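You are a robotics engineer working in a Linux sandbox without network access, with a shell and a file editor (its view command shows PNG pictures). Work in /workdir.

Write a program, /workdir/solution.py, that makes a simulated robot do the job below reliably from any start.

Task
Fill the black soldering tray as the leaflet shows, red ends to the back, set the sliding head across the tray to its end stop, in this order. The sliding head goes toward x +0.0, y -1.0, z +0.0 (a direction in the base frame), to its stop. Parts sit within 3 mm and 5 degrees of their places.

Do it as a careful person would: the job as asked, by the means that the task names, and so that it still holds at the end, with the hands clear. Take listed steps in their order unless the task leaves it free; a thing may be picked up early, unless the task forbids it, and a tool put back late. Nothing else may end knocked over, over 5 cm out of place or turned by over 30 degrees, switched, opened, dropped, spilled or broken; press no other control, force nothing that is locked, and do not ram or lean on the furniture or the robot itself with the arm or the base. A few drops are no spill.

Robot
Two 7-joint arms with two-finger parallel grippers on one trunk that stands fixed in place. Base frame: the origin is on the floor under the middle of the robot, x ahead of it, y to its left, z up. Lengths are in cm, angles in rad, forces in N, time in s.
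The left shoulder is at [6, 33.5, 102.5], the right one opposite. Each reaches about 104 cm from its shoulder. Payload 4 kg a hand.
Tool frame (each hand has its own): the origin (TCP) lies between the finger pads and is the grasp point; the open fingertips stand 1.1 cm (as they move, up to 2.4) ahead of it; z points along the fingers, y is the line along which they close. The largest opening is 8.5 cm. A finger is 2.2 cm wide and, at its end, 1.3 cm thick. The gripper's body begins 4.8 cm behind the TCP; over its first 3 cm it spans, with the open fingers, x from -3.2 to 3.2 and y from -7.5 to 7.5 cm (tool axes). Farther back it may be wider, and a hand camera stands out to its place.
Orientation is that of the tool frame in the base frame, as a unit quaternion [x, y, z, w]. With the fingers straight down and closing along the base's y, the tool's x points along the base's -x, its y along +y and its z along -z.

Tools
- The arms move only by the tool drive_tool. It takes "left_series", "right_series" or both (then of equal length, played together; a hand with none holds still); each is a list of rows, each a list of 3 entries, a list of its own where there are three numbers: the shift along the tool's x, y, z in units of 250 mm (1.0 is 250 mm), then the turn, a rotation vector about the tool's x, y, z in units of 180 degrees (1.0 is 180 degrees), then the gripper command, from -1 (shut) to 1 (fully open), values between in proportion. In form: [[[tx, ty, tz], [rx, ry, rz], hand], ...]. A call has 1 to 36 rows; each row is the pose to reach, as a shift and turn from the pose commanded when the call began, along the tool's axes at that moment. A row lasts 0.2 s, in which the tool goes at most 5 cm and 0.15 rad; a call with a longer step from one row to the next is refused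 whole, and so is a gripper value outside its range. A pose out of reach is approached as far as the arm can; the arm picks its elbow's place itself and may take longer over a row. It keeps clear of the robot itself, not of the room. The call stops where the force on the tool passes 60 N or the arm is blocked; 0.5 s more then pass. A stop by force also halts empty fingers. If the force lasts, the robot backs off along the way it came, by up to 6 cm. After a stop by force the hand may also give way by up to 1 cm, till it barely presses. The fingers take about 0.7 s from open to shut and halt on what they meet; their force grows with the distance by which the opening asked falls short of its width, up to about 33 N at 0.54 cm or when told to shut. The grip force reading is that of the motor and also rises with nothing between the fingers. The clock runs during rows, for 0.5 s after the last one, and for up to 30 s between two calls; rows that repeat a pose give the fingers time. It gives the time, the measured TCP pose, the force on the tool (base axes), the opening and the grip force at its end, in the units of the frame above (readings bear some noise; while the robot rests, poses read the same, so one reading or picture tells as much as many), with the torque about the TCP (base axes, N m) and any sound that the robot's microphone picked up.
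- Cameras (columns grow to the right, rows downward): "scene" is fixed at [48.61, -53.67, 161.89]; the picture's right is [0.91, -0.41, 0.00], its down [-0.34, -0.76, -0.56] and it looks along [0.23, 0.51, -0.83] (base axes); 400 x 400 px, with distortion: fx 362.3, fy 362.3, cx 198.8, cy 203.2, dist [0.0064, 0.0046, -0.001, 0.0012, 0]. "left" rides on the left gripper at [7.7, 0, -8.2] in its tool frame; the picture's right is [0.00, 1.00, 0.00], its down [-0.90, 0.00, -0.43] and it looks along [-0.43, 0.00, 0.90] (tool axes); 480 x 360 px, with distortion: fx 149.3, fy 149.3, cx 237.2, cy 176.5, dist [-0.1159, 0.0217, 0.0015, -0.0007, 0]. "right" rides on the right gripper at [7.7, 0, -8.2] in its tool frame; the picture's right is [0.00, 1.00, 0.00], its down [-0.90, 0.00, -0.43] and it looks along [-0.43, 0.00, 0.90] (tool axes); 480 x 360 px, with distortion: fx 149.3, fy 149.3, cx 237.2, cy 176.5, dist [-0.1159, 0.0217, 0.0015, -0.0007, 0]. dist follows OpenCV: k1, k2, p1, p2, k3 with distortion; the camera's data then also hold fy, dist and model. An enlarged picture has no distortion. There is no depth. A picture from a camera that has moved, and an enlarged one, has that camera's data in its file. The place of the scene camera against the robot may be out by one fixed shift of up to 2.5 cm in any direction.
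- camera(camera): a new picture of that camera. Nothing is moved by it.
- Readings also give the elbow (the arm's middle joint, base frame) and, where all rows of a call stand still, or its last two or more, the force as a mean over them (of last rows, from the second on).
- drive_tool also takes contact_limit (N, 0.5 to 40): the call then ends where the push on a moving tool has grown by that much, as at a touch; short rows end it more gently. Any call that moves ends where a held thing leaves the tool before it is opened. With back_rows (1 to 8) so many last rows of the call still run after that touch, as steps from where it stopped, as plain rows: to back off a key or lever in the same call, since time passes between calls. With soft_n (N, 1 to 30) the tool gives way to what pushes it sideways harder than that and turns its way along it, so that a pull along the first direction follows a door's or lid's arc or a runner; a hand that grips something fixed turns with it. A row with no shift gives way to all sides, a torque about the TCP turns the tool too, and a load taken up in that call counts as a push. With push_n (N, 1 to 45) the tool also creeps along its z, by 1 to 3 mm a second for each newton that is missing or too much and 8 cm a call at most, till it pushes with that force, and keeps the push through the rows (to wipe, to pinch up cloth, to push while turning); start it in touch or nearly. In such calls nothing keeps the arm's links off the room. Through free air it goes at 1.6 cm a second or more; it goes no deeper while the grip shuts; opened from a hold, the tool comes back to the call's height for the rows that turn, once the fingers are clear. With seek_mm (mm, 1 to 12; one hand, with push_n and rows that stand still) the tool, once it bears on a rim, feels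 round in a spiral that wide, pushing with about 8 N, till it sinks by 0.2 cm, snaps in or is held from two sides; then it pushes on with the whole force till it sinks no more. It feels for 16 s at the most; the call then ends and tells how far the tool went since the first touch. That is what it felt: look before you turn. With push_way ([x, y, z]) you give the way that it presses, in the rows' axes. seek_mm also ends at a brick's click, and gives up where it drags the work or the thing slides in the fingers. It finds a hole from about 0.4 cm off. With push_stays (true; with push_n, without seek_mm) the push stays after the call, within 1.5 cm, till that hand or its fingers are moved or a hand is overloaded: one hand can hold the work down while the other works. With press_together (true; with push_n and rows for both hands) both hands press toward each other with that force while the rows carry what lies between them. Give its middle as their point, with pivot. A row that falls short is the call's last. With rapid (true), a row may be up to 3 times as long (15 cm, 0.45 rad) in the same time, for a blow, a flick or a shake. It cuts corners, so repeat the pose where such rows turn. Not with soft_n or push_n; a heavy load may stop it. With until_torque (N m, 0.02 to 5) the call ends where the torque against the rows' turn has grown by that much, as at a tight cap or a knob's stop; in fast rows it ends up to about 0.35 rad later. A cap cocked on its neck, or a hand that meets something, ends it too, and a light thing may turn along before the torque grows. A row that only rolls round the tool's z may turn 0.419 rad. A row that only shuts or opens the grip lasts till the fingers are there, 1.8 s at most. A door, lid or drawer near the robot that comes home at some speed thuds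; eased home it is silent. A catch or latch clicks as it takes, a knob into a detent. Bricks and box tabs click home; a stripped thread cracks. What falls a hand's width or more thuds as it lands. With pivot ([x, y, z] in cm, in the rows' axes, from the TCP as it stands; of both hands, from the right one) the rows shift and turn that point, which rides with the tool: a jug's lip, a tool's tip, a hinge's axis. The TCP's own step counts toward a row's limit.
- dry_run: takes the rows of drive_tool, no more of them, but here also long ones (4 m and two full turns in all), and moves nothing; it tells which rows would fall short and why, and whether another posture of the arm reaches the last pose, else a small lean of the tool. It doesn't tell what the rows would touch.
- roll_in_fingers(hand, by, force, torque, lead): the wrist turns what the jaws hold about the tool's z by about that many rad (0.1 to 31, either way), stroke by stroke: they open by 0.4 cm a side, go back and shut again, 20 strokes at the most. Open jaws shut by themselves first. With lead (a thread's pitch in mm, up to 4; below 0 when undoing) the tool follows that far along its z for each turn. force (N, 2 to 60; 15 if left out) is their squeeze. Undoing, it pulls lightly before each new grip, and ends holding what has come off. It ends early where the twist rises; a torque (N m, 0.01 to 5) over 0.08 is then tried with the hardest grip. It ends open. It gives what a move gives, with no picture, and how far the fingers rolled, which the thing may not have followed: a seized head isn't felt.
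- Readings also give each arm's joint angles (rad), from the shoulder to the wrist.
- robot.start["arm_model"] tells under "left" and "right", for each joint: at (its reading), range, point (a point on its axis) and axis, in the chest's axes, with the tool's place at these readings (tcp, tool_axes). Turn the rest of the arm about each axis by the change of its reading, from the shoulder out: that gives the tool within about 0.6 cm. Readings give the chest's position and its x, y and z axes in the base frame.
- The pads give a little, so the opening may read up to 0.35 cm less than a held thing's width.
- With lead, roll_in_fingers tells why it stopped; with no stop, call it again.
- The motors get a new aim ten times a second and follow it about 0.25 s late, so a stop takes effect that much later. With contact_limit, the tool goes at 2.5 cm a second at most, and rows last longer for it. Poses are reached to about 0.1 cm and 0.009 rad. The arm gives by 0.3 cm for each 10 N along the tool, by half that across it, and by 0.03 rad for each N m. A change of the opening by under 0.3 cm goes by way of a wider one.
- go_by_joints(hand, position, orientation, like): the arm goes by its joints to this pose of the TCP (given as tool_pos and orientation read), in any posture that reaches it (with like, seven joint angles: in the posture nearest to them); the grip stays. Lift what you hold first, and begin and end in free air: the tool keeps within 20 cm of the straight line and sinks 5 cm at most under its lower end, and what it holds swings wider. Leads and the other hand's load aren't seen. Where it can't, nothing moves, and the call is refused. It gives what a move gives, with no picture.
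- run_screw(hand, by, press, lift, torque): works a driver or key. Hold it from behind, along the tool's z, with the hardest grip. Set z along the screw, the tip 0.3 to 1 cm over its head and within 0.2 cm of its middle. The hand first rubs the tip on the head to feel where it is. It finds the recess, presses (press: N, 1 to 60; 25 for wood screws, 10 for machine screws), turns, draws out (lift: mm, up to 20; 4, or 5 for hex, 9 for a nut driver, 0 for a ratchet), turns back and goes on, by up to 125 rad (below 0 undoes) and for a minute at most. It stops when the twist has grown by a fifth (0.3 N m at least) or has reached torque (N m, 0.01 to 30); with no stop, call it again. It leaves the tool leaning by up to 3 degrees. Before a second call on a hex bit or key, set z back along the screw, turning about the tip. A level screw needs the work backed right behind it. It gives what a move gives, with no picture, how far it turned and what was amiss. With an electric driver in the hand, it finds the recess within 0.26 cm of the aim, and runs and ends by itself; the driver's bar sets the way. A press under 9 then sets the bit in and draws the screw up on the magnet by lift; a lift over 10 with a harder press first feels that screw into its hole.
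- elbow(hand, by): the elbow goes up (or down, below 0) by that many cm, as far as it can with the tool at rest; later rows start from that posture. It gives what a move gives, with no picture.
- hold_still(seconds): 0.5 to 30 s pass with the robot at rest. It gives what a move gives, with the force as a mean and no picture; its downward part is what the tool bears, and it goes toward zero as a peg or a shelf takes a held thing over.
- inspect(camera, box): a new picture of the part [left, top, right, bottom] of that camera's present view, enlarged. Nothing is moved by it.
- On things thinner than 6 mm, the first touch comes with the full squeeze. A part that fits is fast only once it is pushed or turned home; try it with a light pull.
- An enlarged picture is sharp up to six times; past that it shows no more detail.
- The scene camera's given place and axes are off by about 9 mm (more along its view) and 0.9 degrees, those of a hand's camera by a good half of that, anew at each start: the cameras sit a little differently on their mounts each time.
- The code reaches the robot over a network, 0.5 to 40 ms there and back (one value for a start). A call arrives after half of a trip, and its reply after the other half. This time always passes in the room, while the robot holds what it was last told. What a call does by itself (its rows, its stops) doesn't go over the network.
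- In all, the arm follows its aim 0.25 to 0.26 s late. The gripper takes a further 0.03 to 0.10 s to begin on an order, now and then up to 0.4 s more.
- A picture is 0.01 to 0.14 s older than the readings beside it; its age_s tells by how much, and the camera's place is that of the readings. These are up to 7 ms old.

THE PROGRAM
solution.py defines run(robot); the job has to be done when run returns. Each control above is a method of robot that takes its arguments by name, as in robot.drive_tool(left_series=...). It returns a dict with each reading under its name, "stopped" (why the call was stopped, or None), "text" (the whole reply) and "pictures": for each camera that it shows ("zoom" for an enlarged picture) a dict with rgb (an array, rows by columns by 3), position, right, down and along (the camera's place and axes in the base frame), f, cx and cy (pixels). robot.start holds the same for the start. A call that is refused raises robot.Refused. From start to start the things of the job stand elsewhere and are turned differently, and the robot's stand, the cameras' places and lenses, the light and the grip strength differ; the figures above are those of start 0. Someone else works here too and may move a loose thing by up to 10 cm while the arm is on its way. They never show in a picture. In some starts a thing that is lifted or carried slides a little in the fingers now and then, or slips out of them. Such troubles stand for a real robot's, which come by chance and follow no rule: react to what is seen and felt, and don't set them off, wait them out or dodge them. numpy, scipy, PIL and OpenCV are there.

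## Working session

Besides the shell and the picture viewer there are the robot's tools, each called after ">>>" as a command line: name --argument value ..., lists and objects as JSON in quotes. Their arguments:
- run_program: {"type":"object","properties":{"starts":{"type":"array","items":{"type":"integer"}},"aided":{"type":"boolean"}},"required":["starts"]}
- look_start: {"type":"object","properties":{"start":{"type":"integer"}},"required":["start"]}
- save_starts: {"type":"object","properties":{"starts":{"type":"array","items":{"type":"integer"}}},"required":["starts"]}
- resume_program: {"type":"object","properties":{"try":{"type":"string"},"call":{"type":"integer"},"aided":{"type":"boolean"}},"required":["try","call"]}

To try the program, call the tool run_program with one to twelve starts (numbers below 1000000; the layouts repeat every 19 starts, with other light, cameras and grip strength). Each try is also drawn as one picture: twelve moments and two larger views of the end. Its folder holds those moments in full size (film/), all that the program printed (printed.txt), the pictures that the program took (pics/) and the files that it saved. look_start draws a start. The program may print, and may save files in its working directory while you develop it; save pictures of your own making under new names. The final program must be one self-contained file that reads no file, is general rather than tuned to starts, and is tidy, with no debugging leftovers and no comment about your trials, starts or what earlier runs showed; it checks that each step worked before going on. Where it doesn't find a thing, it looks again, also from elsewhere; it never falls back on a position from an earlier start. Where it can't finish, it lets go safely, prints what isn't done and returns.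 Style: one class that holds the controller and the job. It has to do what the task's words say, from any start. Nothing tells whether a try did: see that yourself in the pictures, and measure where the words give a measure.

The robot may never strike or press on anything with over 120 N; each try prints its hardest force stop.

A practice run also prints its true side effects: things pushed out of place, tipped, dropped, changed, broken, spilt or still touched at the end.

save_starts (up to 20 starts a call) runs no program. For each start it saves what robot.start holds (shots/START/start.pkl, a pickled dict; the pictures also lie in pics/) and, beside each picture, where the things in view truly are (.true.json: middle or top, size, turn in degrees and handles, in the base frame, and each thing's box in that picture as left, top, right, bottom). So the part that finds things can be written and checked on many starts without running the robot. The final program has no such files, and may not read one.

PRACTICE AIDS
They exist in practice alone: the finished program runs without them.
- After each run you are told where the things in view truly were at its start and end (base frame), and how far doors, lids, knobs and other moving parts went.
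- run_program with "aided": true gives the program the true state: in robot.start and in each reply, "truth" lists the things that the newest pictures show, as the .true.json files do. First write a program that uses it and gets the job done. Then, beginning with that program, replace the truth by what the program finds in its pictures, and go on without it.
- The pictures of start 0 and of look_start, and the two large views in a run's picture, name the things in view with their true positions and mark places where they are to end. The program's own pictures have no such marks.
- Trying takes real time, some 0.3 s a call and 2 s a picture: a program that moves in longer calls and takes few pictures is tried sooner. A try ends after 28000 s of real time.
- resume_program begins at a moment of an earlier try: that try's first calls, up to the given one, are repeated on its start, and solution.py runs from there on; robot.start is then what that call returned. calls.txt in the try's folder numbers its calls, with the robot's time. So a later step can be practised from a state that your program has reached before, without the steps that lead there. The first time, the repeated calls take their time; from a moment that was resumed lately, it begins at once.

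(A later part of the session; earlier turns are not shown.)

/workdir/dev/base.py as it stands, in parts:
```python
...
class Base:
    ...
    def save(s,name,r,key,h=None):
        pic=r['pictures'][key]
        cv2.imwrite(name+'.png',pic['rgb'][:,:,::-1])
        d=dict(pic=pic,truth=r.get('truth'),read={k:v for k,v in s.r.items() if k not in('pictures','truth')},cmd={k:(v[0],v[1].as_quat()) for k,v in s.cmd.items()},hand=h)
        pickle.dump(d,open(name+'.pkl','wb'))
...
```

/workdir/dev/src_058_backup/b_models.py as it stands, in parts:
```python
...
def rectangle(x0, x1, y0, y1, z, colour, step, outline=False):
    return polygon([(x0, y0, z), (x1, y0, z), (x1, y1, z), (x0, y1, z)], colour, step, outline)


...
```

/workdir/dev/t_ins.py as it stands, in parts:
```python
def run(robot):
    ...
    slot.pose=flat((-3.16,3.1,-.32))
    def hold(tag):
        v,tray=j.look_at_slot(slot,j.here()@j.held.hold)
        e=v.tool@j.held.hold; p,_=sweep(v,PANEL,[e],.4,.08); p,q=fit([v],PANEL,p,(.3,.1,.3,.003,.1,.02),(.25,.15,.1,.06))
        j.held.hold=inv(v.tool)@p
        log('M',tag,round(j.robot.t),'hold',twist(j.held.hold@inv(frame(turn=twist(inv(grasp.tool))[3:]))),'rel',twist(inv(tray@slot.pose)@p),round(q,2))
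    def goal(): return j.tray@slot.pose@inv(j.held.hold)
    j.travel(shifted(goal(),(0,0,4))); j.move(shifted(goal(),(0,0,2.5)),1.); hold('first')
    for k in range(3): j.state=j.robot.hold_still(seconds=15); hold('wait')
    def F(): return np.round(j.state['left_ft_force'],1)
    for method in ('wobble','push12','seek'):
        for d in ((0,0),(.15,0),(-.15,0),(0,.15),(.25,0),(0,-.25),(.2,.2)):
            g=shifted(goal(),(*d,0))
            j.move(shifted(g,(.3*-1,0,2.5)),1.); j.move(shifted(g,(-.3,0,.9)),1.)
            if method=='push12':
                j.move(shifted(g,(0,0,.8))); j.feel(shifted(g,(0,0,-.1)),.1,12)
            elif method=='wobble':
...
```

```bash
cd /workdir && md5sum solution.py dev/final_candidate_058.py && wc -l solution.py && ls runs | grep 058 && for s in 133 134 135 136 137 138 139 140 141 142 143 144; do echo "== $s: $(wc -l < runs/058_start$s/calls.txt) calls"; cat runs/058_start$s/printed.txt | head -20; done
```

```text
3d7caaaf31f027657c00f28885181bf5  solution.py
3d7caaaf31f027657c00f28885181bf5  dev/final_candidate_058.py
1586 solution.py
058_start133
058_start134
058_start135
058_start136
058_start137
058_start138
058_start139
058_start140
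058_start141
058_start142
058_start143
058_start144
== 133: 334 calls
Done: the tray is filled and the head stands at its stop.
== 134: 334 calls
Done: the tray is filled and the head stands at its stop.
== 135: 352 calls
Done: the tray is filled and the head stands at its stop.
== 136: 297 calls
Done: the tray is filled and the head stands at its stop.
== 137: 292 calls
Done: the tray is filled and the head stands at its stop.
== 138: 294 calls
Done: the tray is filled and the head stands at its stop.
== 139: 296 calls
Done: the tray is filled and the head stands at its stop.
== 140: 302 calls
Done: the tray is filled and the head stands at its stop.
== 141: 299 calls
Done: the tray is filled and the head stands at its stop.
== 142: 305 calls
Done: the tray is filled and the head stands at its stop.
== 143: 298 calls
Done: the tray is filled and the head stands at its stop.
== 144: 341 calls
Done: the tray is filled and the head stands at its stop.
```

```bash
cd /workdir && ls runs/058_start133 && head -60 runs/058_start133/calls.txt
```

```text
calls.txt
film
film.png
pics
printed.txt
solution.py
1 8.1 s go_by_joints
2 15.7 s go_by_joints
3 17.6 s drive_tool
4 17.7 s inspect
5 21.4 s drive_tool
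6 21.4 s inspect
7 25.0 s drive_tool
8 25.0 s inspect
9 31.0 s drive_tool
10 31.0 s inspect
11 36.2 s drive_tool
12 36.3 s inspect
13 44.1 s drive_tool
14 44.2 s inspect
15 48.0 s drive_tool
16 50.0 s drive_tool
17 50.0 s inspect
18 54.2 s drive_tool
19 54.2 s inspect
20 60.3 s drive_tool
21 60.4 s inspect
22 65.6 s drive_tool
23 65.7 s inspect
24 73.6 s drive_tool
25 73.7 s inspect
26 77.9 s drive_tool
27 80.1 s drive_tool
28 80.1 s inspect
29 80.4 s inspect
30 82.1 s inspect
31 85.7 s drive_tool
32 88.0 s drive_tool
33 88.1 s inspect
34 88.2 s inspect
35 88.4 s inspect
36 88.6 s inspect
37 90.5 s drive_tool
38 90.6 s inspect
39 90.7 s inspect
40 95.4 s drive_tool
41 95.5 s inspect
42 95.7 s inspect
43 95.9 s inspect
44 96.2 s inspect
45 96.5 s inspect
46 96.8 s inspect
47 97.0 s inspect
48 99.1 s drive_tool
49 99.1 s inspect
50 102.6 s drive_tool
51 105.2 s drive_tool
52 105.3 s inspect
53 105.4 s inspect
54 105.7 s inspect
55 106.0 s inspect
56 115.2 s drive_tool
57 116.3 s drive_tool
58 119.9 s drive_tool
59 120.0 s inspect
60 124.2 s drive_tool
```

View /workdir/runs/058_start135/film.png

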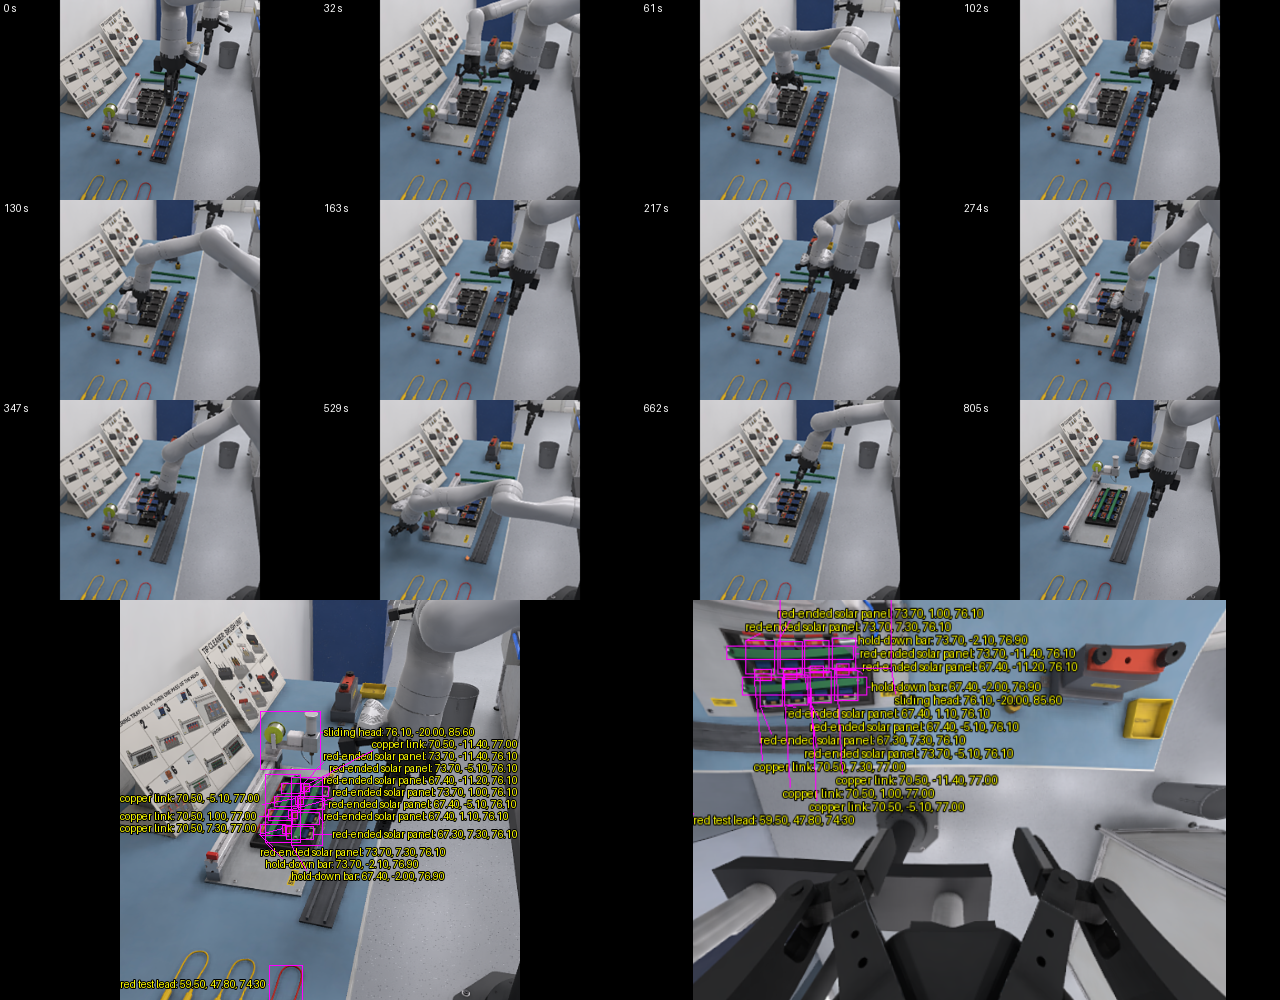

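```bash
cd /workdir && for s in 133 134 135 144 137; do echo "== $s"; awk '{print $4}' runs/058_start$s/calls.txt | sed 's/drive_tool/D/;s/inspect/i/;s/go_by_joints/G/;s/camera/c/;s/dry_run/r/;s/hold_still/h/;s/elbow/e/' | tr -d '\n'; echo; tail -1 runs/058_start$s/calls.txt; ls runs/058_start$s/pics | wc -l; done; ls runs/058_start135/pics | head -30; ls runs/058_start135/film
```

```text
== 133
GGDiDiDiDiDiDiDDiDiDiDiDiDDiiiDDiiiiDiiDiiiiiiiDiDDiiiiDDDiDDDDDiDDDiDDiDDDDDiDDDiDDDiDDDDDiDDDiDDiDDDDDiDDDiDDDiDDDDDDiDDDiDDDiDDDDDDiDDDiDDDiDDDDDiDDDiDDDiDDDDDDiDDDiDiiiiiiiiDDiDDDDDiiDDDiDDDDDiDDDiDDiDDDDDiDDDiDDDiDDDDDDiDDDiDDDiDDDDDDDDDDDDDDiDDiDDDDDDDDDiiDDiDDDDDDiDiDiDDDiDiiiiDDDiDDDDDiDDDDiDDiDDDDDiDDDDiDiiDDDiDDDDDDDDDDDiD
334 746.5 s drive_tool
206
== 134
GGDiDiDiDiDiDiDDiDiDiDiDiDDiiiDDiiiiDiiDiiiiiiiDiiDDiiDDiiiDDiDDDDDiDDDiDDiDDDDDiDiDDDiDDDiDDDDDiDDDiDDDiDDDDDDiDDDiDDDiDDDDDDiDDDiDDDiDDDDDiDDDiDDiDDDDDiDDDiDDDiDDDDDDiDDDiDiiiiiiiiDDiDDDDiiDDiDDDDDiiDiDiDiDDiDDDDDiDDDiDDiDDDDDiDDDiDDiDDDDDiDDDiDDiDDDDDDDDDDiiDDiDiiDDiDDDDDiDDDiDiiiiDDDiDDDDDiDDDDiDDiDDDDDiDDDDiDiiDDDiDDDDDDDDDDDiD
334 743.5 s drive_tool
222
== 135
GGDiDiDiDiDiDiDDiDiDiDiDiDDiiiDDiiiDiiiDiiiiiiiDiDDiiDDiiiDDiDDDDDiDDDiDDiDDDDDiDDDiDDDiDDDDDiDDDiDDDiDDDDDDiDDDiDDDiDDDDDDiDDDiDDDiDDDDDiDDDiDDiDDDDDiDDDiDDDiDDDDDDiDDDiDiiiiiiiiDDDiDDDDDiDDDiDDDiDDDDDiiDiDiDiDDiDDDDDiDDDiDDDiDDDDDDDDDDDDDiDDiDDDDDiDDDDDDiDDDiDDiDDDDDDDDDiiDDiDDDDDiDDDiDiiiiDDDiDDDDDiDDDDiDDiDDDDiiDDDiDDDDDiDDDDiDiiDDDiDDDDDDDDDDDiD
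352 805.3 s drive_tool
218
== 144
GGDiDiDiDiDiDiDiDiDDiDiDiDiDiDDiiiDDiiiiDiiDiiiiiiiDiiDDiiDDiiiiDDiDDDDDiDDDiDDiDDDDDiDDDiDDDiDDDDDiDDDiDDDiDDDDDDiDDDiDDDiDDDDDDiDDDiDDDiDDDDDiDDDiDDiDDDDDiDDDiDDDiDDDDDDiDDDiDiiiiiiiiDDiDDDDDiDDDiDDiDDDDDiDDDiDiDDiDiiDDiDDDDDDiDDDiDDiDDDDDiDDDDDiDiiDiDDiDDiDDDDDDDDDiiDDiDDDDDDiDDDiDiiiDiiDDDDiDDDDDiDDDDiDDiDDDDDiDDDDiDiiDDDiDDDDDDDDDDDiD
341 774.2 s drive_tool
226
== 137
GGDiDiDiDiDiDiDiDiDDiDiDiDiDiDDiiiDDiiiiDiiiDiiiiiiiiDiiiDDiiDDDiDDDDDiDDDiDDiDDDDDiDDDiDDDiDDDDDiDDDiDDiDDDDDiDDDiDDDiDDDDDDiDDDiDDDiDDDDDDiDDDiDDDiDDDDDiDDDiDDDiDDDDDDiDDDiDiiiiiiiiDDDiDDDDDiDDDiDDiDDDDDiDDDiDDiDDDDDiDDDiDDDiDDDDDDiDDDiDiiiiDDDiDDDDDiDDDDiDDiDDDDDiDDDDiDiiDDDiDDDDDDDDDDDiD
292 653.1 s drive_tool
194
000_left.json
000_left.png
000_right.json
000_right.png
000_scene.json
000_scene.png
006_zoom.json
006_zoom.png
009_zoom.json
009_zoom.png
011_zoom.json
011_zoom.png
014_zoom.json
014_zoom.png
017_zoom.json
017_zoom.png
020_zoom.json
020_zoom.png
024_zoom.json
024_zoom.png
026_zoom.json
026_zoom.png
029_zoom.json
029_zoom.png
032_zoom.json
032_zoom.png
035_zoom.json
035_zoom.png
039_zoom.json
039_zoom.png
00_0s.png
01_32s.png
02_61s.png
03_102s.png
04_130s.png
05_163s.png
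06_217s.png
07_274s.png
08_347s.png
09_529s.png
10_662s.png
11_805s.png
```

```bash
cd /workdir && grep -n "def \|^class " solution.py
```

```text
21:def frame(position=(0, 0, 0), turn=(0, 0, 0)):
28:def twist(pose):
33:def flat(position=(0, 0, 0), yaw=0.0):
37:def leaning(position, yaw, lean):
42:def shifted(pose, shift):
46:def carry(pose, points):
50:def unit(vectors):
54:def distance(a, b):
58:def angle(a, b):
62:def heading(pose):
66:def mirrored(boxes, axis):
73:def grown(boxes, margin):
77:def crosses(start, ends, boxes):
84:def gap(points, boxes, horizon=3.0):
94:def skin(box, step):
111:def fingertip(opening):
116:def gripper_boxes(opening):
128:def gripper_skin(opening):
139:def stretch(hand, tool):
144:def attitude(hand, tool):
154:def reaches(hand, tool):
158:def between(hand, start, goal, step=3.0):
167:def grasps(body, depths, yaws, rolls=(0,), slides=(0,), best_lean=10, least_lean=-50):
190:def rolled(ways, roll):
204:def segment(a, b, normal, colour, step, outline=False):
211:def polygon(corners, colour, step, outline=False):
217:def rectangle(x0, x1, y0, y1, z, colour, step, outline=False):
221:def circle(centre, radius, colour, count=12):
227:def bore(low, high, radius, colour):
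238:def silhouette(boxes, colour, step):
248:def shape(edges, boxes=(), **more):
253:def pads_model(opening):
273:def tilts(*angles):
279:def colour_patch(hues, lengths, width, yaws, rests, **more):
285:def tray_model():
301:def panel_model():
323:def link_model():
341:def bar_model():
346:    def outline(box):
387:def is_tumbled(part):
391:def is_perched(part):
395:def is_seen_edge_on(part, tool):
399:def footing(link, yaw=0.0):
406:def sweeps(link):
420:def nudges(panel):
434:def square_grasps(link):
453:def rough_grasps(link):
467:def ways_to_take(part):
475:def set_down(place, model, hold, width):
486:def crowding(room):
491:def pinched(hold):
500:def pixels(view, points):
505:def on_level(view, spots, height):
512:def shades(view, spots):
518:def in_sight(view, points, screens=()):
526:def shown_edges(view, model, pose, screens=()):
543:def scale(view, points):
548:def sweep(view, model, poses, reach, step, screens=(), ways=((1, 0, 0), (0, 1, 0))):
568:def find_edges(view, model, pose, reach, screens):
595:def fit(views, model, pose, spread, reaches=(.4, .25, .12, .06), screens=()):
606:        def misses(at):
620:def coloured(view, hues, saturation, brightness=(40, 256)):
627:def densest(values, span):
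634:def stripes(points, length):
646:def patches(view, model, height, screens=()):
662:def best_of(finds):
667:def locate(view, model, guesses, reach, spread, screens=(), **options):
677:def identify(view, model, patch, place, yaw):
691:def polish(view, model, pose, quality):
709:def meeting_point(views, places):
716:def displaced(view, shift):
721:def reconcile(views, model, place):
723:    def search(pose, step):
743:class Mishap(Exception):
747:class TrayJob:
752:    def __init__(self, robot):
772:    def reading(self, hand):
775:    def here(self):
778:    def opening(self):
781:    def arrive(self, aim):
793:    def command(self, control, **arguments):
799:    def drive(self, poses, **options):
811:    def move(self, goal):
814:    def feel(self, legs, force, wobble=0.0, soft=30):
835:    def set_opening(self, opening):
840:    def home_pose(self):
843:    def is_twisted(self):
847:    def swing(self, goal, bend):
854:    def untwist(self):
862:    def use(self, hand):
870:    def room(self, tool, boxes, opening=None):
877:    def is_free(self, start, goal, tight):
879:        def needed(pose):
886:    def stations(self, pose):
896:    def route(self, goal):
916:    def withdraw(self):
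922:    def travel(self, goal):
935:    def look(self, point, radius):
953:    def viewpoints(self, point, away, leans=(20, 30, 40, 50), yaws=(0, -30, 30, -60, 60, -90)):
964:    def find_fingertips(self):
982:    def find_tray(self):
994:    def calibrate(self):
1014:        def unpack(x):
1017:        def misses(x):
1028:    def on_tray(self, pose):
1032:    def known(self, model):
1035:    def forget(self, parts):
1038:    def seated(self, model):
1041:    def accounted_for(self, model):
1045:    def enter(self, model, pose, examined):
1052:    def notice(self, view, model):
1066:    def surfaced(self, view, bar):
1074:    def grounded(self, view, model, pose):
1085:    def examine(self, part):
1102:    def examine_all(self):
1107:    def missing(self, model):
1111:    def survey(self, model, likeliest):
1130:    def take_stock(self):
1140:    def wrist_turn(self, hand, start, goal):
1143:    def placing(self, hand, start, slot, hold, width, margin=1.0, swings=(0,)):
1155:    def carrying(self, hand, tool, slot, grasp):
1166:    def leeway(self, tool, opening, part):
1174:    def way_out(self, hand, tool, grasp, part):
1176:        def room(way):
1185:    def plan(self, slot, parts, hands=HANDS):
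1213:    def best_seen(self, model, pose):
1218:    def sight(self, part):
1237:    def grip(self, part, grasp):
1252:    def sweep_out(self, part, grasp):
1261:    def pick(self, plan):
1296:    def take_over(self, bar, giver, slot):
1298:        def cost(grasp):
1317:    def hand_over(self, slot):
1337:    def look_at_slot(self, slot, pose):
1346:    def check_hold(self, view):
1363:    def let_go(self):
1370:    def line_up(self, slot):
1391:    def insert(self, slot):
1408:    def suits_for_leaving(self, tool):
1421:    def put_aside(self):
1441:    def looks_seated(self, slot):
1449:    def is_seated(self, slot):
1460:    def fetch(self, slot):
1479:    def fill(self, slot):
1500:    def fill_all(self, model):
1517:    def handle_grip(self, along):
1520:    def find_head(self, likely):
1534:    def slide_head(self):
1558:    def give_up(self):
1566:    def run(self):
1585:def run(robot):
```

```bash
cd /workdir && sed -n 1210,1586p solution.py
```

```text
    # ------------------------------------------------------------ picking up

    def best_seen(self, model, pose):
        """Where to look for a part under the hand; of a bar, the end on the camera's side has to be in view."""
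        along = pose[:3, 0] * (self.here()[:3, 0] @ pose[:3, 0])
        return pose[:3, 3] + 6 * along * (model is BAR)

    def sight(self, part):
        """A part's pose as seen from close by, or None if it is no longer there."""
        model = part.model
        view = self.look(self.best_seen(model, part.pose), 3.5 + .8 * model.bounds[1])
        turns, tilt = np.arange(-2, 3) * 5 / model.bounds[1], .02 if part.pose[2, 2] > .995 else .1
        for edges in model.close_ups or [model]:
            rolls = np.unique(np.arange(-3, 4) * edges.sway)
            guesses = [part.pose @ flat(yaw=turn) @ frame(turn=(roll, 0, 0)) for turn, roll in product(turns, rolls)]
            pose, quality = locate(view, edges, guesses, 1.0, (.5, .5, .3, max(tilt, edges.sway), tilt, .2))
            if quality > .78:
                break
        if quality < (.5 if part.examined else .78):
            part.examined = False
            for patch, place, yaw in patches(view, model, part.pose[2, 3]):
                if norm((place - carry(part.pose, patch.centre))[:2]) < 1.2 + patch.play:
                    other, fitting = identify(view, model, patch, place, yaw)
                    pose, quality = best_of([(pose, quality), (other, fitting - .03 * distance(other, part.pose))])
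        return self.grounded(view, model, pose) if quality > .5 else None

    def grip(self, part, grasp):
        """Close the fingers on a part. It counts as held if it has the right width; a tumbled link has many.

        They stop short of shutting on a panel, which they would turn over if they missed an edge.
        """
        self.set_opening(max(0, grasp.width - 2) * (part.model is PANEL))
        self.forget([part])
        narrowest, widest = (.55, 2.5) if is_tumbled(part) else (grasp.width - .35, grasp.width + .25)
        if narrowest < self.opening() < widest:
            self.held = Record(model=part.model, width=self.opening(), narrowest=narrowest - .2,
                               hold=pinched(inv(self.here()) @ part.pose))
            self.vacated.append(part)
        else:
            self.set_opening(grasp.opening)

    def sweep_out(self, part, grasp):
        """Close the fingers part of the way, at an even height, so that one of them pushes a part along."""
        start = self.here()
        for opening in grasp.stages:
            self.drive([start @ frame((0, 0, fingertip(FULL_OPENING) - fingertip(opening)))])
            self.set_opening(opening)
        self.set_opening(grasp.stages[-1] + .8)
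        part.pose, part.examined = part.pose @ frame(grasp.sweep), False

    def pick(self, plan):
        """Take a part up, unless it turns out to lie elsewhere than thought, or has to be pushed out first."""
        part, grasp = plan.part, plan.grasp
        self.use(plan.hand)
        self.set_opening(grasp.opening if grasp.width else 2)
        self.failed.append(part.pose @ grasp.tool)
        self.sought = part.pose
        self.travel(shifted(part.pose @ grasp.tool, plan.way))
        self.set_opening(grasp.opening)
        pose = self.sight(part)
        if pose is None:
            self.forget([part])
            raise Mishap(f"a {part.model.name} is not where it was")
        tool = pose @ grasp.tool
        moved, part.pose = distance(pose, part.pose) > .7 or angle(pose, part.pose) > 12, pose
        room = self.leeway(tool, grasp.opening, part)
        if moved or room < min(plan.room, .5) - .15 or stretch(self.hand, tool) > REACH + .25:
            part.examined = part.examined and not moved
            self.failed.pop()
            return
        legs = [(shifted(tool, .85 * plan.way), .4), (shifted(tool, .45 * plan.way), .4), (tool, .18)]
        left = self.feel(legs, 4) if room > .6 else self.feel(legs, 7, soft=3)
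        down = left < 1.3 * grasp.bite
        if down and grasp.width:
            self.grip(part, grasp)
        elif down:
            self.sweep_out(part, grasp)
        above = shifted(self.here(), plan.way * (1 - left / norm(plan.way)))
        if self.feel([(above, .5)], 12, soft=30 if room > .6 else 5) > 3 and self.held:
            self.let_go()
        if self.held:
            self.failed.pop()
        elif grasp.width or not down:
            raise Mishap(f"a {part.model.name} could not be gripped")

    def take_over(self, bar, giver, slot):
        """Grip a bar beside the hand that holds it out, in a way that suits a slot; gives the new hold, or None."""
        def cost(grasp):
            tool = bar @ grasp.tool
            apart = gap(carry(inv(giver) @ tool, gripper_skin(3.2)), gripper_boxes(3.2))
            target = self.placing(self.hand, tool, slot, inv(grasp.tool), grasp.width, 2)
            strain = 10 if target is None else max(0, stretch(self.hand, self.tray @ target @ grasp.tool) - REACH + 4)
            return grasp.cost + 2 * strain + 100 * (apart < 1.8 or not reaches(self.hand, tool))

        grasp = min(BAR.handovers, key=cost).tool
        self.set_opening(3.2)
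        self.travel(bar @ shifted(grasp, self.ABOVE))
        view = self.look(self.best_seen(BAR, bar), 15)
        bar, quality = locate(view, BAR.seated, [bar], 1.0, (.5, .5, .03, .01, .003, .05))
        if quality < .5 or self.feel([(bar @ shifted(grasp, (0, 0, 2)), .4), (bar @ grasp, .2)], 4) > .5:
            return None
        self.set_opening(0)
        if not BAR.narrow < self.opening() < 1.65:
            return None
        return Record(model=BAR, width=self.opening(), narrowest=.85, hold=pinched(inv(self.here()) @ bar))

    def hand_over(self, slot):
        """A bar that feels narrow is held by its holed faces; pass it to the other hand, a quarter turn round."""
        giver, taker = HANDS[::SIDE[self.hand]]
        given, taken = self.held, None
        hold, roll = given.hold @ flat(yaw=180 * (given.hold[0, 0] < 0)), SIDE[giver] * np.pi / 4
        self.travel(self.tray @ frame((-4, -6, 4.8), (-roll, 0, 0)) @ inv(hold))
        try:
            self.hand, self.held = taker, None
            taken = self.take_over(self.tool[giver] @ hold @ frame(turn=(2 * roll, 0, 0)), self.tool[giver], slot)
        finally:
            self.hand, keeper = (giver, taker) if taken else (taker, giver)
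            self.set_opening(3.2)
            self.move(self.here() @ frame((0, 0, -6)))
            self.use(keeper)
            self.held = taken or given
        if not taken:
            raise Mishap("the other hand did not get hold of a bar")

    # ------------------------------------------------------------ setting down

    def look_at_slot(self, slot, pose):
        """A view of a part at or over its slot, and the tray's pose as that view shows it."""
        model = slot.model
        view = self.look(self.best_seen(model, pose) + (0, 0, -1), 4 + (.7 if model is BAR else .55) * model.bounds[1])
        screens = [(pose, model.bounds[None])]
        screens += [(self.tray @ other.pose, other.model.bounds[None]) for other in self.slots if other.filled]
        tray, quality = locate(view, TRAY, [self.tray], .4, (.3, .3, .2, .0005, .0005, .02), screens)
        return view, tray if quality > .5 else self.tray

    def check_hold(self, view):
        """Measure how the part sits in the fingers; tells whether it could be made out."""
        model, hold = self.held.model, self.held.hold
        edges, ways = model.gripped, [unit(np.cross(view.tool[:3, 1], (0, 0, 1)))]
        across, reach = abs(hold[1, :3]) > .7, min(1.3, .2 * model.bounds[1])
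        spread = np.r_[np.where(across, .1, (reach, reach, reach / 4)), np.where(across, .03, .01)]
        pose, quality = locate(view, edges, [view.tool @ hold], reach, spread, ways=ways)
        if quality < .82:
            slips = [shifted(view.tool @ hold @ frame(turn=tilt * hold[1, :3]), (0, 0, -drop))
                     for drop, tilt in product(np.arange(-1, 7) * .17, np.arange(-4, 5) * model.swing)]
            slid, fitting = locate(view, edges, slips, reach, spread * (1, 1, 2, 2, 2, 1), ways=ways)
            if fitting > max(.65, quality + .15):
                pose, quality = slid, fitting
        if quality > .55:
            self.held.hold = inv(view.tool) @ pose
        return quality > .55

    def let_go(self):
        """Open the fingers wider than any of the part, and draw them off it."""
        span = np.ptp(carry(self.held.hold, skin(self.held.model.bounds, np.inf))[:, 1])
        self.held = None
        self.set_opening(max(span, self.opening()) + .45)
        self.feel([(shifted(self.here(), (0, 0, 3.8)), .5)], 12)

    def line_up(self, slot):
        """Bring the held part over its slot; gives the tool pose that will seat it, or None if there is none."""
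        tray, looked_from = self.tray, None
        swings = (0, .05, -.05, .1, -.1) if slot.model is LINK else (0,)
        for _ in range(5):
            target = self.placing(self.hand, self.here(), slot, self.held.hold, self.held.width, swings=swings)
            if target is None:
                break
            tool = tray @ target @ inv(self.held.hold)
            hover = shifted(tool, self.HOVER)
            if looked_from is not None and distance(looked_from, hover) < .7 and angle(looked_from, hover) < 3:
                return tool
            if distance(self.here(), hover) > 1.5 or angle(self.here(), hover) > 10:
                self.travel(shifted(tool, self.ABOVE))
            self.feel([(hover, .5)], 4)
            view, tray = self.look_at_slot(slot, self.here() @ self.held.hold)
            if not self.check_hold(view):
                break
            looked_from = view.tool
        return None

    def insert(self, slot):
        """Lower the held part into its slot, wobbling it if it catches; tells whether it went in."""
        aside = self.tray[:3, 0] * .2 * np.sign(slot.pose[0, 3]) * (slot.model is PANEL)
        for wobble in (.1 * (slot.model is BAR), .1, .15, .1):
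            tool = self.line_up(slot)
            if tool is None:
                break
            legs = [(shifted(tool, aside + (0, 0, 2.3)), .4)]
            if slot.model is PANEL:
                legs += [(shifted(tool, aside + (0, 0, .9)), .25), (shifted(tool, (0, 0, .65)), .15)]
            left = self.feel(legs + [(shifted(tool, (0, 0, -.12)), .06 if wobble else .11)], 8 if wobble else 5, wobble)
            if left < .35:
                self.let_go()
                return True
            self.feel([(shifted(self.here(), (0, 0, 3.5 - left)), .5)], 12)
        return False

    def suits_for_leaving(self, tool):
        """Whether the held part can be left at a tool pose, and taken well from there even if it falls over."""
        pose = tool @ self.held.hold
        corners, top = carry(pose, skin(self.held.model.bounds, 1)), pose[:3, 2]
        again = leaning(pose[:3, 3] + (0, 0, 2), np.degrees(np.arctan2(-top[1], -top[0])), 45)
        tools = [tool, again] if self.held.model is LINK and top[2] < .75 else [tool]
        raised = GROUND[1] if self.held.model is PANEL and top[2] > .9 else self.ground[1:]
        return (all(reaches(self.hand, shifted(tool, self.ABOVE)) for tool in tools)
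                and all(self.leeway(tool, round(self.held.width + 1.5, 1), None) > 1 for tool in tools)
                and self.room(tool, self.ground, self.held.width) > -.15 and self.room(tool, NEIGHBOURS) > 1
                and gap(carry(inv(self.tray), corners), np.vstack([MACHINE, NEIGHBOURS, raised])) > 1
                and all(gap(carry(inv(part.pose), corners), part.model.boxes) > 2 for part in self.loose))

    def put_aside(self):
        """Set the held part down on a free place, as nearly upright as the hand can, to seek and take it afresh.

        If no place is free, it goes back to where it came from.
        """
        model, hand, hold = self.held.model, self.hand, self.held.hold
        places = [part.pose @ flat(yaw=yaw) for part in self.vacated for yaw in (0, 180)
                  if part.model is model is not LINK and part.pose[2, 2] > .998 and self.on_tray(part.pose)[0] < 10]
        places += [self.tray @ flat((x, SIDE[hand] * y, BENCH - model.bounds[4]), yaw)
                   for x, y, yaw in product((10, 5, -1, -6, -13), (30, 34, 38, 41, 45), range(0, 360, 30))]
        tools = [set_down(place, model, hold, self.held.width)[0] for place in places]
        tools.sort(key=lambda tool: distance(tool, self.here()) + self.wrist_turn(hand, self.here(), tool) / 8)
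        tool = next(filter(self.suits_for_leaving, tools), self.vacated[-1].pose @ inv(hold))
        self.travel(shifted(tool, self.ABOVE))
        self.feel([(shifted(tool, (0, 0, 1.5)), .4), (shifted(tool, (0, 0, -.8)), .12)], 3)
        self.sought = self.here() @ hold
        self.failed.append(self.here())
        self.forget(self.known(model))
        self.let_go()

    def looks_seated(self, slot):
        """Whether the hand's camera shows a part lying true in a slot."""
        view, tray = self.look_at_slot(slot, self.tray @ slot.pose)
        pose, quality = locate(view, slot.model.seated, [tray @ slot.pose], .4, (.3, .3, .1, .03, .03, .1))
        off, corners = inv(tray @ slot.pose) @ pose, skin(slot.model.bounds, np.inf)
        worst = norm(carry(off, corners) - corners, axis=1).max()
        return quality > .55 and worst < (.6 if slot.model is BAR else .33) and abs(twist(off)[5]) < np.radians(4)

    def is_seated(self, slot):
        """Check a slot from where the hand is and, in doubt, from better places."""
        if self.looks_seated(slot):
            return True
        self.asked[self.hand] = FULL_OPENING
        for pose in islice(self.viewpoints((self.tray @ slot.pose)[:3, 3], 17 + slot.model.bounds[1]), 0, 4, 3):
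            self.travel(pose)
            if self.looks_seated(slot):
                return True
        return False

    def fetch(self, slot):
        """Look for parts that suit a slot, as far as need be, and take one up; strays on the tray come first."""
        model = slot.model
        self.examine_all()
        self.survey(model, self.on_tray(self.sought)[:2])
        self.searches += self.missing(model) > 0
        strays = [part for part in self.known(model) if norm(self.on_tray(part.pose)[:2] / (10.5, 18), np.inf) < 1]
        inside = [part for part in strays if distance(part.pose, self.tray @ slot.pose) < .6]
        if inside and self.is_seated(slot):
            slot.filled = True
            self.forget(inside)
            return
        plan = self.plan(slot, strays) or self.plan(slot, self.known(model))
        if plan is None:
            self.forget(self.known(model))
            self.searches += 1
        else:
            self.pick(plan)

    def fill(self, slot):
        """Get a part into a slot, starting over after any mishap."""
        self.sought, self.searches = self.tray @ flat((*slot.model.usual, 0)), 0
        for _ in range(30):
            try:
                if not self.held:
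                    self.fetch(slot)
                if self.held and slot.model is BAR and self.held.width < BAR.narrow:
                    self.hand_over(slot)
                if self.held and self.insert(slot):
                    self.sought = self.here()
                    slot.filled = self.is_seated(slot)
                elif self.held:
                    self.put_aside()
            except Mishap as mishap:
                self.sought = self.here()
                self.withdraw()
            if slot.filled:
                return
        raise Mishap(f"a {slot.model.name} would not go into its place")

    def fill_all(self, model):
        """Fill the slots for one kind of part, and look them over once more before they get covered."""
        slots = [slot for slot in self.slots if slot.model is model]
        for _ in range(3):
            for slot in slots:
                if not slot.filled:
                    self.fill(slot)
            self.asked[self.hand] = FULL_OPENING
            self.travel(next(self.viewpoints(self.tray[:3, 3], 24)))
            for slot in slots:
                slot.filled = self.is_seated(slot)
            if all(slot.filled for slot in slots):
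                return
        raise Mishap(f"a {model.name} does not stay in its place")

    # ------------------------------------------------------------ the head

    def handle_grip(self, along):
        return self.tray @ leaning((0, along, 17.2), -30, 30)

    def find_head(self, likely):
        """How far along the rail the head stands, going by its yellow spool; the likeliest place is tried first."""
        for along in [likely, *range(HEAD_START, HEAD_STOP - 1, -8)]:
            self.move(shifted(self.handle_grip(along), (-3, 0, 7)))
            view = self.look(carry(self.tray, (10, along, 11)), 12)
            spots = np.argwhere(coloured(view, (58, 90), 70))[:, ::-1]
            points = carry(inv(self.tray), on_level(view, spots, self.tray[2, 3] + 12.5))
            places = points[(abs(points[:, 0] - 10.2) < 3) & (abs(points[:, 1] - along) < 9), 1]
            if len(places) > 100:
                low, high = np.percentile(places, (3, 97))
                if 2.3 < high - low < 5:
                    return (low + high) / 2
        raise Mishap("the head is not to be found")

    def slide_head(self):
        """Take the head by its handle and ease it along the rail to its stop."""
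        self.use("left")
        self.asked[self.hand] = FULL_OPENING
        self.travel(shifted(self.handle_grip(HEAD_START), (-3, 0, 7)))
        along = self.find_head(HEAD_START)
        for _ in range(4):
            self.move(shifted(self.handle_grip(along), (-3, 0, 7)))
            if self.feel([(self.handle_grip(along), .5)], 6) < .5:
                self.set_opening(0)
            felt_stop = False
            if 2.4 < self.opening() < 4.5:
                self.feel([(self.handle_grip(min(along, HEAD_STOP + 1)), .5)], 25, soft=10)
                felt_stop = self.feel([(self.handle_grip(HEAD_STOP - 1.2), .1)], 10, soft=10) > .3
            self.set_opening(FULL_OPENING)
            self.move(shifted(self.here(), (-3, 0, 7)))
            along = self.find_head(self.on_tray(self.here())[1])
            if felt_stop and along < HEAD_STOP + .6:
                self.move(self.home_pose())
                return
        raise Mishap("the head did not get to its stop")

    # ------------------------------------------------------------ the whole job

    def give_up(self):
        """Set down whatever is held, and take the hand away."""
        for step in (self.withdraw, lambda: self.held and self.put_aside(), lambda: self.travel(self.home_pose())):
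            try:
                step()
            except Mishap as mishap:
                print(f"While clearing up, {mishap}.")

    def run(self):
        try:
            for self.hand in HANDS:
                self.untwist()
            for hand in HANDS[::-1]:
                self.use(hand)
                self.calibrate()
            self.take_stock()
            for model in (PANEL, LINK, BAR):
                self.fill_all(model)
            self.slide_head()
            print("Done: the tray is filled and the head stands at its stop.")
        except Mishap as mishap:
            missing = ", ".join(slot.model.name for slot in self.slots if not slot.filled) or "none"
            print(f"Not done: {mishap}. Parts not in place: {missing}. The head is not at its stop.")
            if self.tray is not None:
                self.give_up()


def run(robot):
    TrayJob(robot).run()
```

```bash
cd /workdir && mkdir -p dev/review && cat > dev/sheet.py <<'EOF'
import sys, glob, os, json
from PIL import Image, ImageDraw
run, lo, hi, out = sys.argv[1], int(sys.argv[2]), int(sys.argv[3]), sys.argv[4]
files = [f for f in sorted(glob.glob(f'runs/{run}/pics/*_zoom.png')) if lo <= int(os.path.basename(f)[:3]) <= hi]
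W = 256; cols = 6; rows = (len(files)+cols-1)//cols
sheet = Image.new('RGB', (W*cols, W*rows))
for k, f in enumerate(files):
    im = Image.open(f).convert('RGB'); im.thumbnail((W, W))
    d = ImageDraw.Draw(im); d.rectangle((0,0,30,12), fill='black'); d.text((2,1), os.path.basename(f)[:3], fill='yellow')
    sheet.paste(im, (W*(k%cols), W*(k//cols)))
sheet.save(out); print(len(files), sheet.size)
EOF
for s in 133 134 135 144; do ls runs/058_start$s/pics | grep zoom.png | cut -c1-3 | tr '\n' ' '; echo; done
```

```text
006 009 011 014 017 020 024 026 029 032 035 039 040 041 045 046 047 048 050 051 054 055 056 057 058 059 060 062 066 067 068 069 074 082 087 090 097 102 107 114 119 123 130 134 139 148 152 157 165 169 174 180 185 189 197 202 204 205 206 207 208 209 210 211 214 221 222 226 233 238 241 248 252 257 264 269 273 289 292 303 304 307 315 317 319 323 325 326 327 328 333 339 344 348 354 359 361 362 367 379 
006 009 011 014 017 020 024 026 029 032 035 039 040 041 045 046 047 048 050 051 054 055 056 057 058 059 060 062 063 067 068 072 073 074 078 085 090 094 101 103 108 113 120 125 130 138 142 147 156 160 165 171 176 179 186 190 195 203 207 209 210 211 212 213 214 215 216 220 225 226 229 236 237 239 241 243 247 253 258 261 268 272 275 282 286 290 302 303 306 308 309 312 318 323 325 326 327 328 332 339 344 347 354 359 361 362 366 379 
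006 009 011 014 017 020 024 026 029 032 035 039 040 041 045 046 047 049 050 051 054 055 056 057 058 059 060 062 066 067 071 072 073 077 084 089 093 100 105 110 117 122 127 135 139 144 153 157 162 168 173 176 183 187 192 200 204 206 207 208 209 210 211 212 213 218 224 229 233 240 241 243 245 247 251 257 262 266 281 284 290 298 302 306 317 318 321 327 331 334 335 336 337 341 347 353 356 361 362 366 373 378 380 381 385 398 
006 008 011 013 016 019 022 025 029 031 034 037 040 044 045 046 050 051 052 053 055 056 059 060 061 062 063 064 065 067 068 072 073 077 078 079 080 084 091 096 100 107 112 117 124 129 134 143 147 152 160 165 170 176 181 184 191 195 200 208 212 214 215 216 217 218 219 220 221 225 231 236 239 246 250 252 256 258 259 262 270 274 277 284 290 292 293 296 299 302 313 314 318 325 330 332 333 334 336 337 342 349 354 357 363 369 371 372 376 389 
```

```bash
cd /workdir && python dev/sheet.py 058_start135 213 398 dev/review/135.png && python dev/sheet.py 058_start133 214 325 dev/review/133.png && python dev/sheet.py 058_start134 216 325 dev/review/134.png && python dev/sheet.py 058_start144 221 340 dev/review/144.png
```

```text
42 (1536, 1792)
23 (1536, 1024)
29 (1536, 1280)
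32 (1536, 1536)
```

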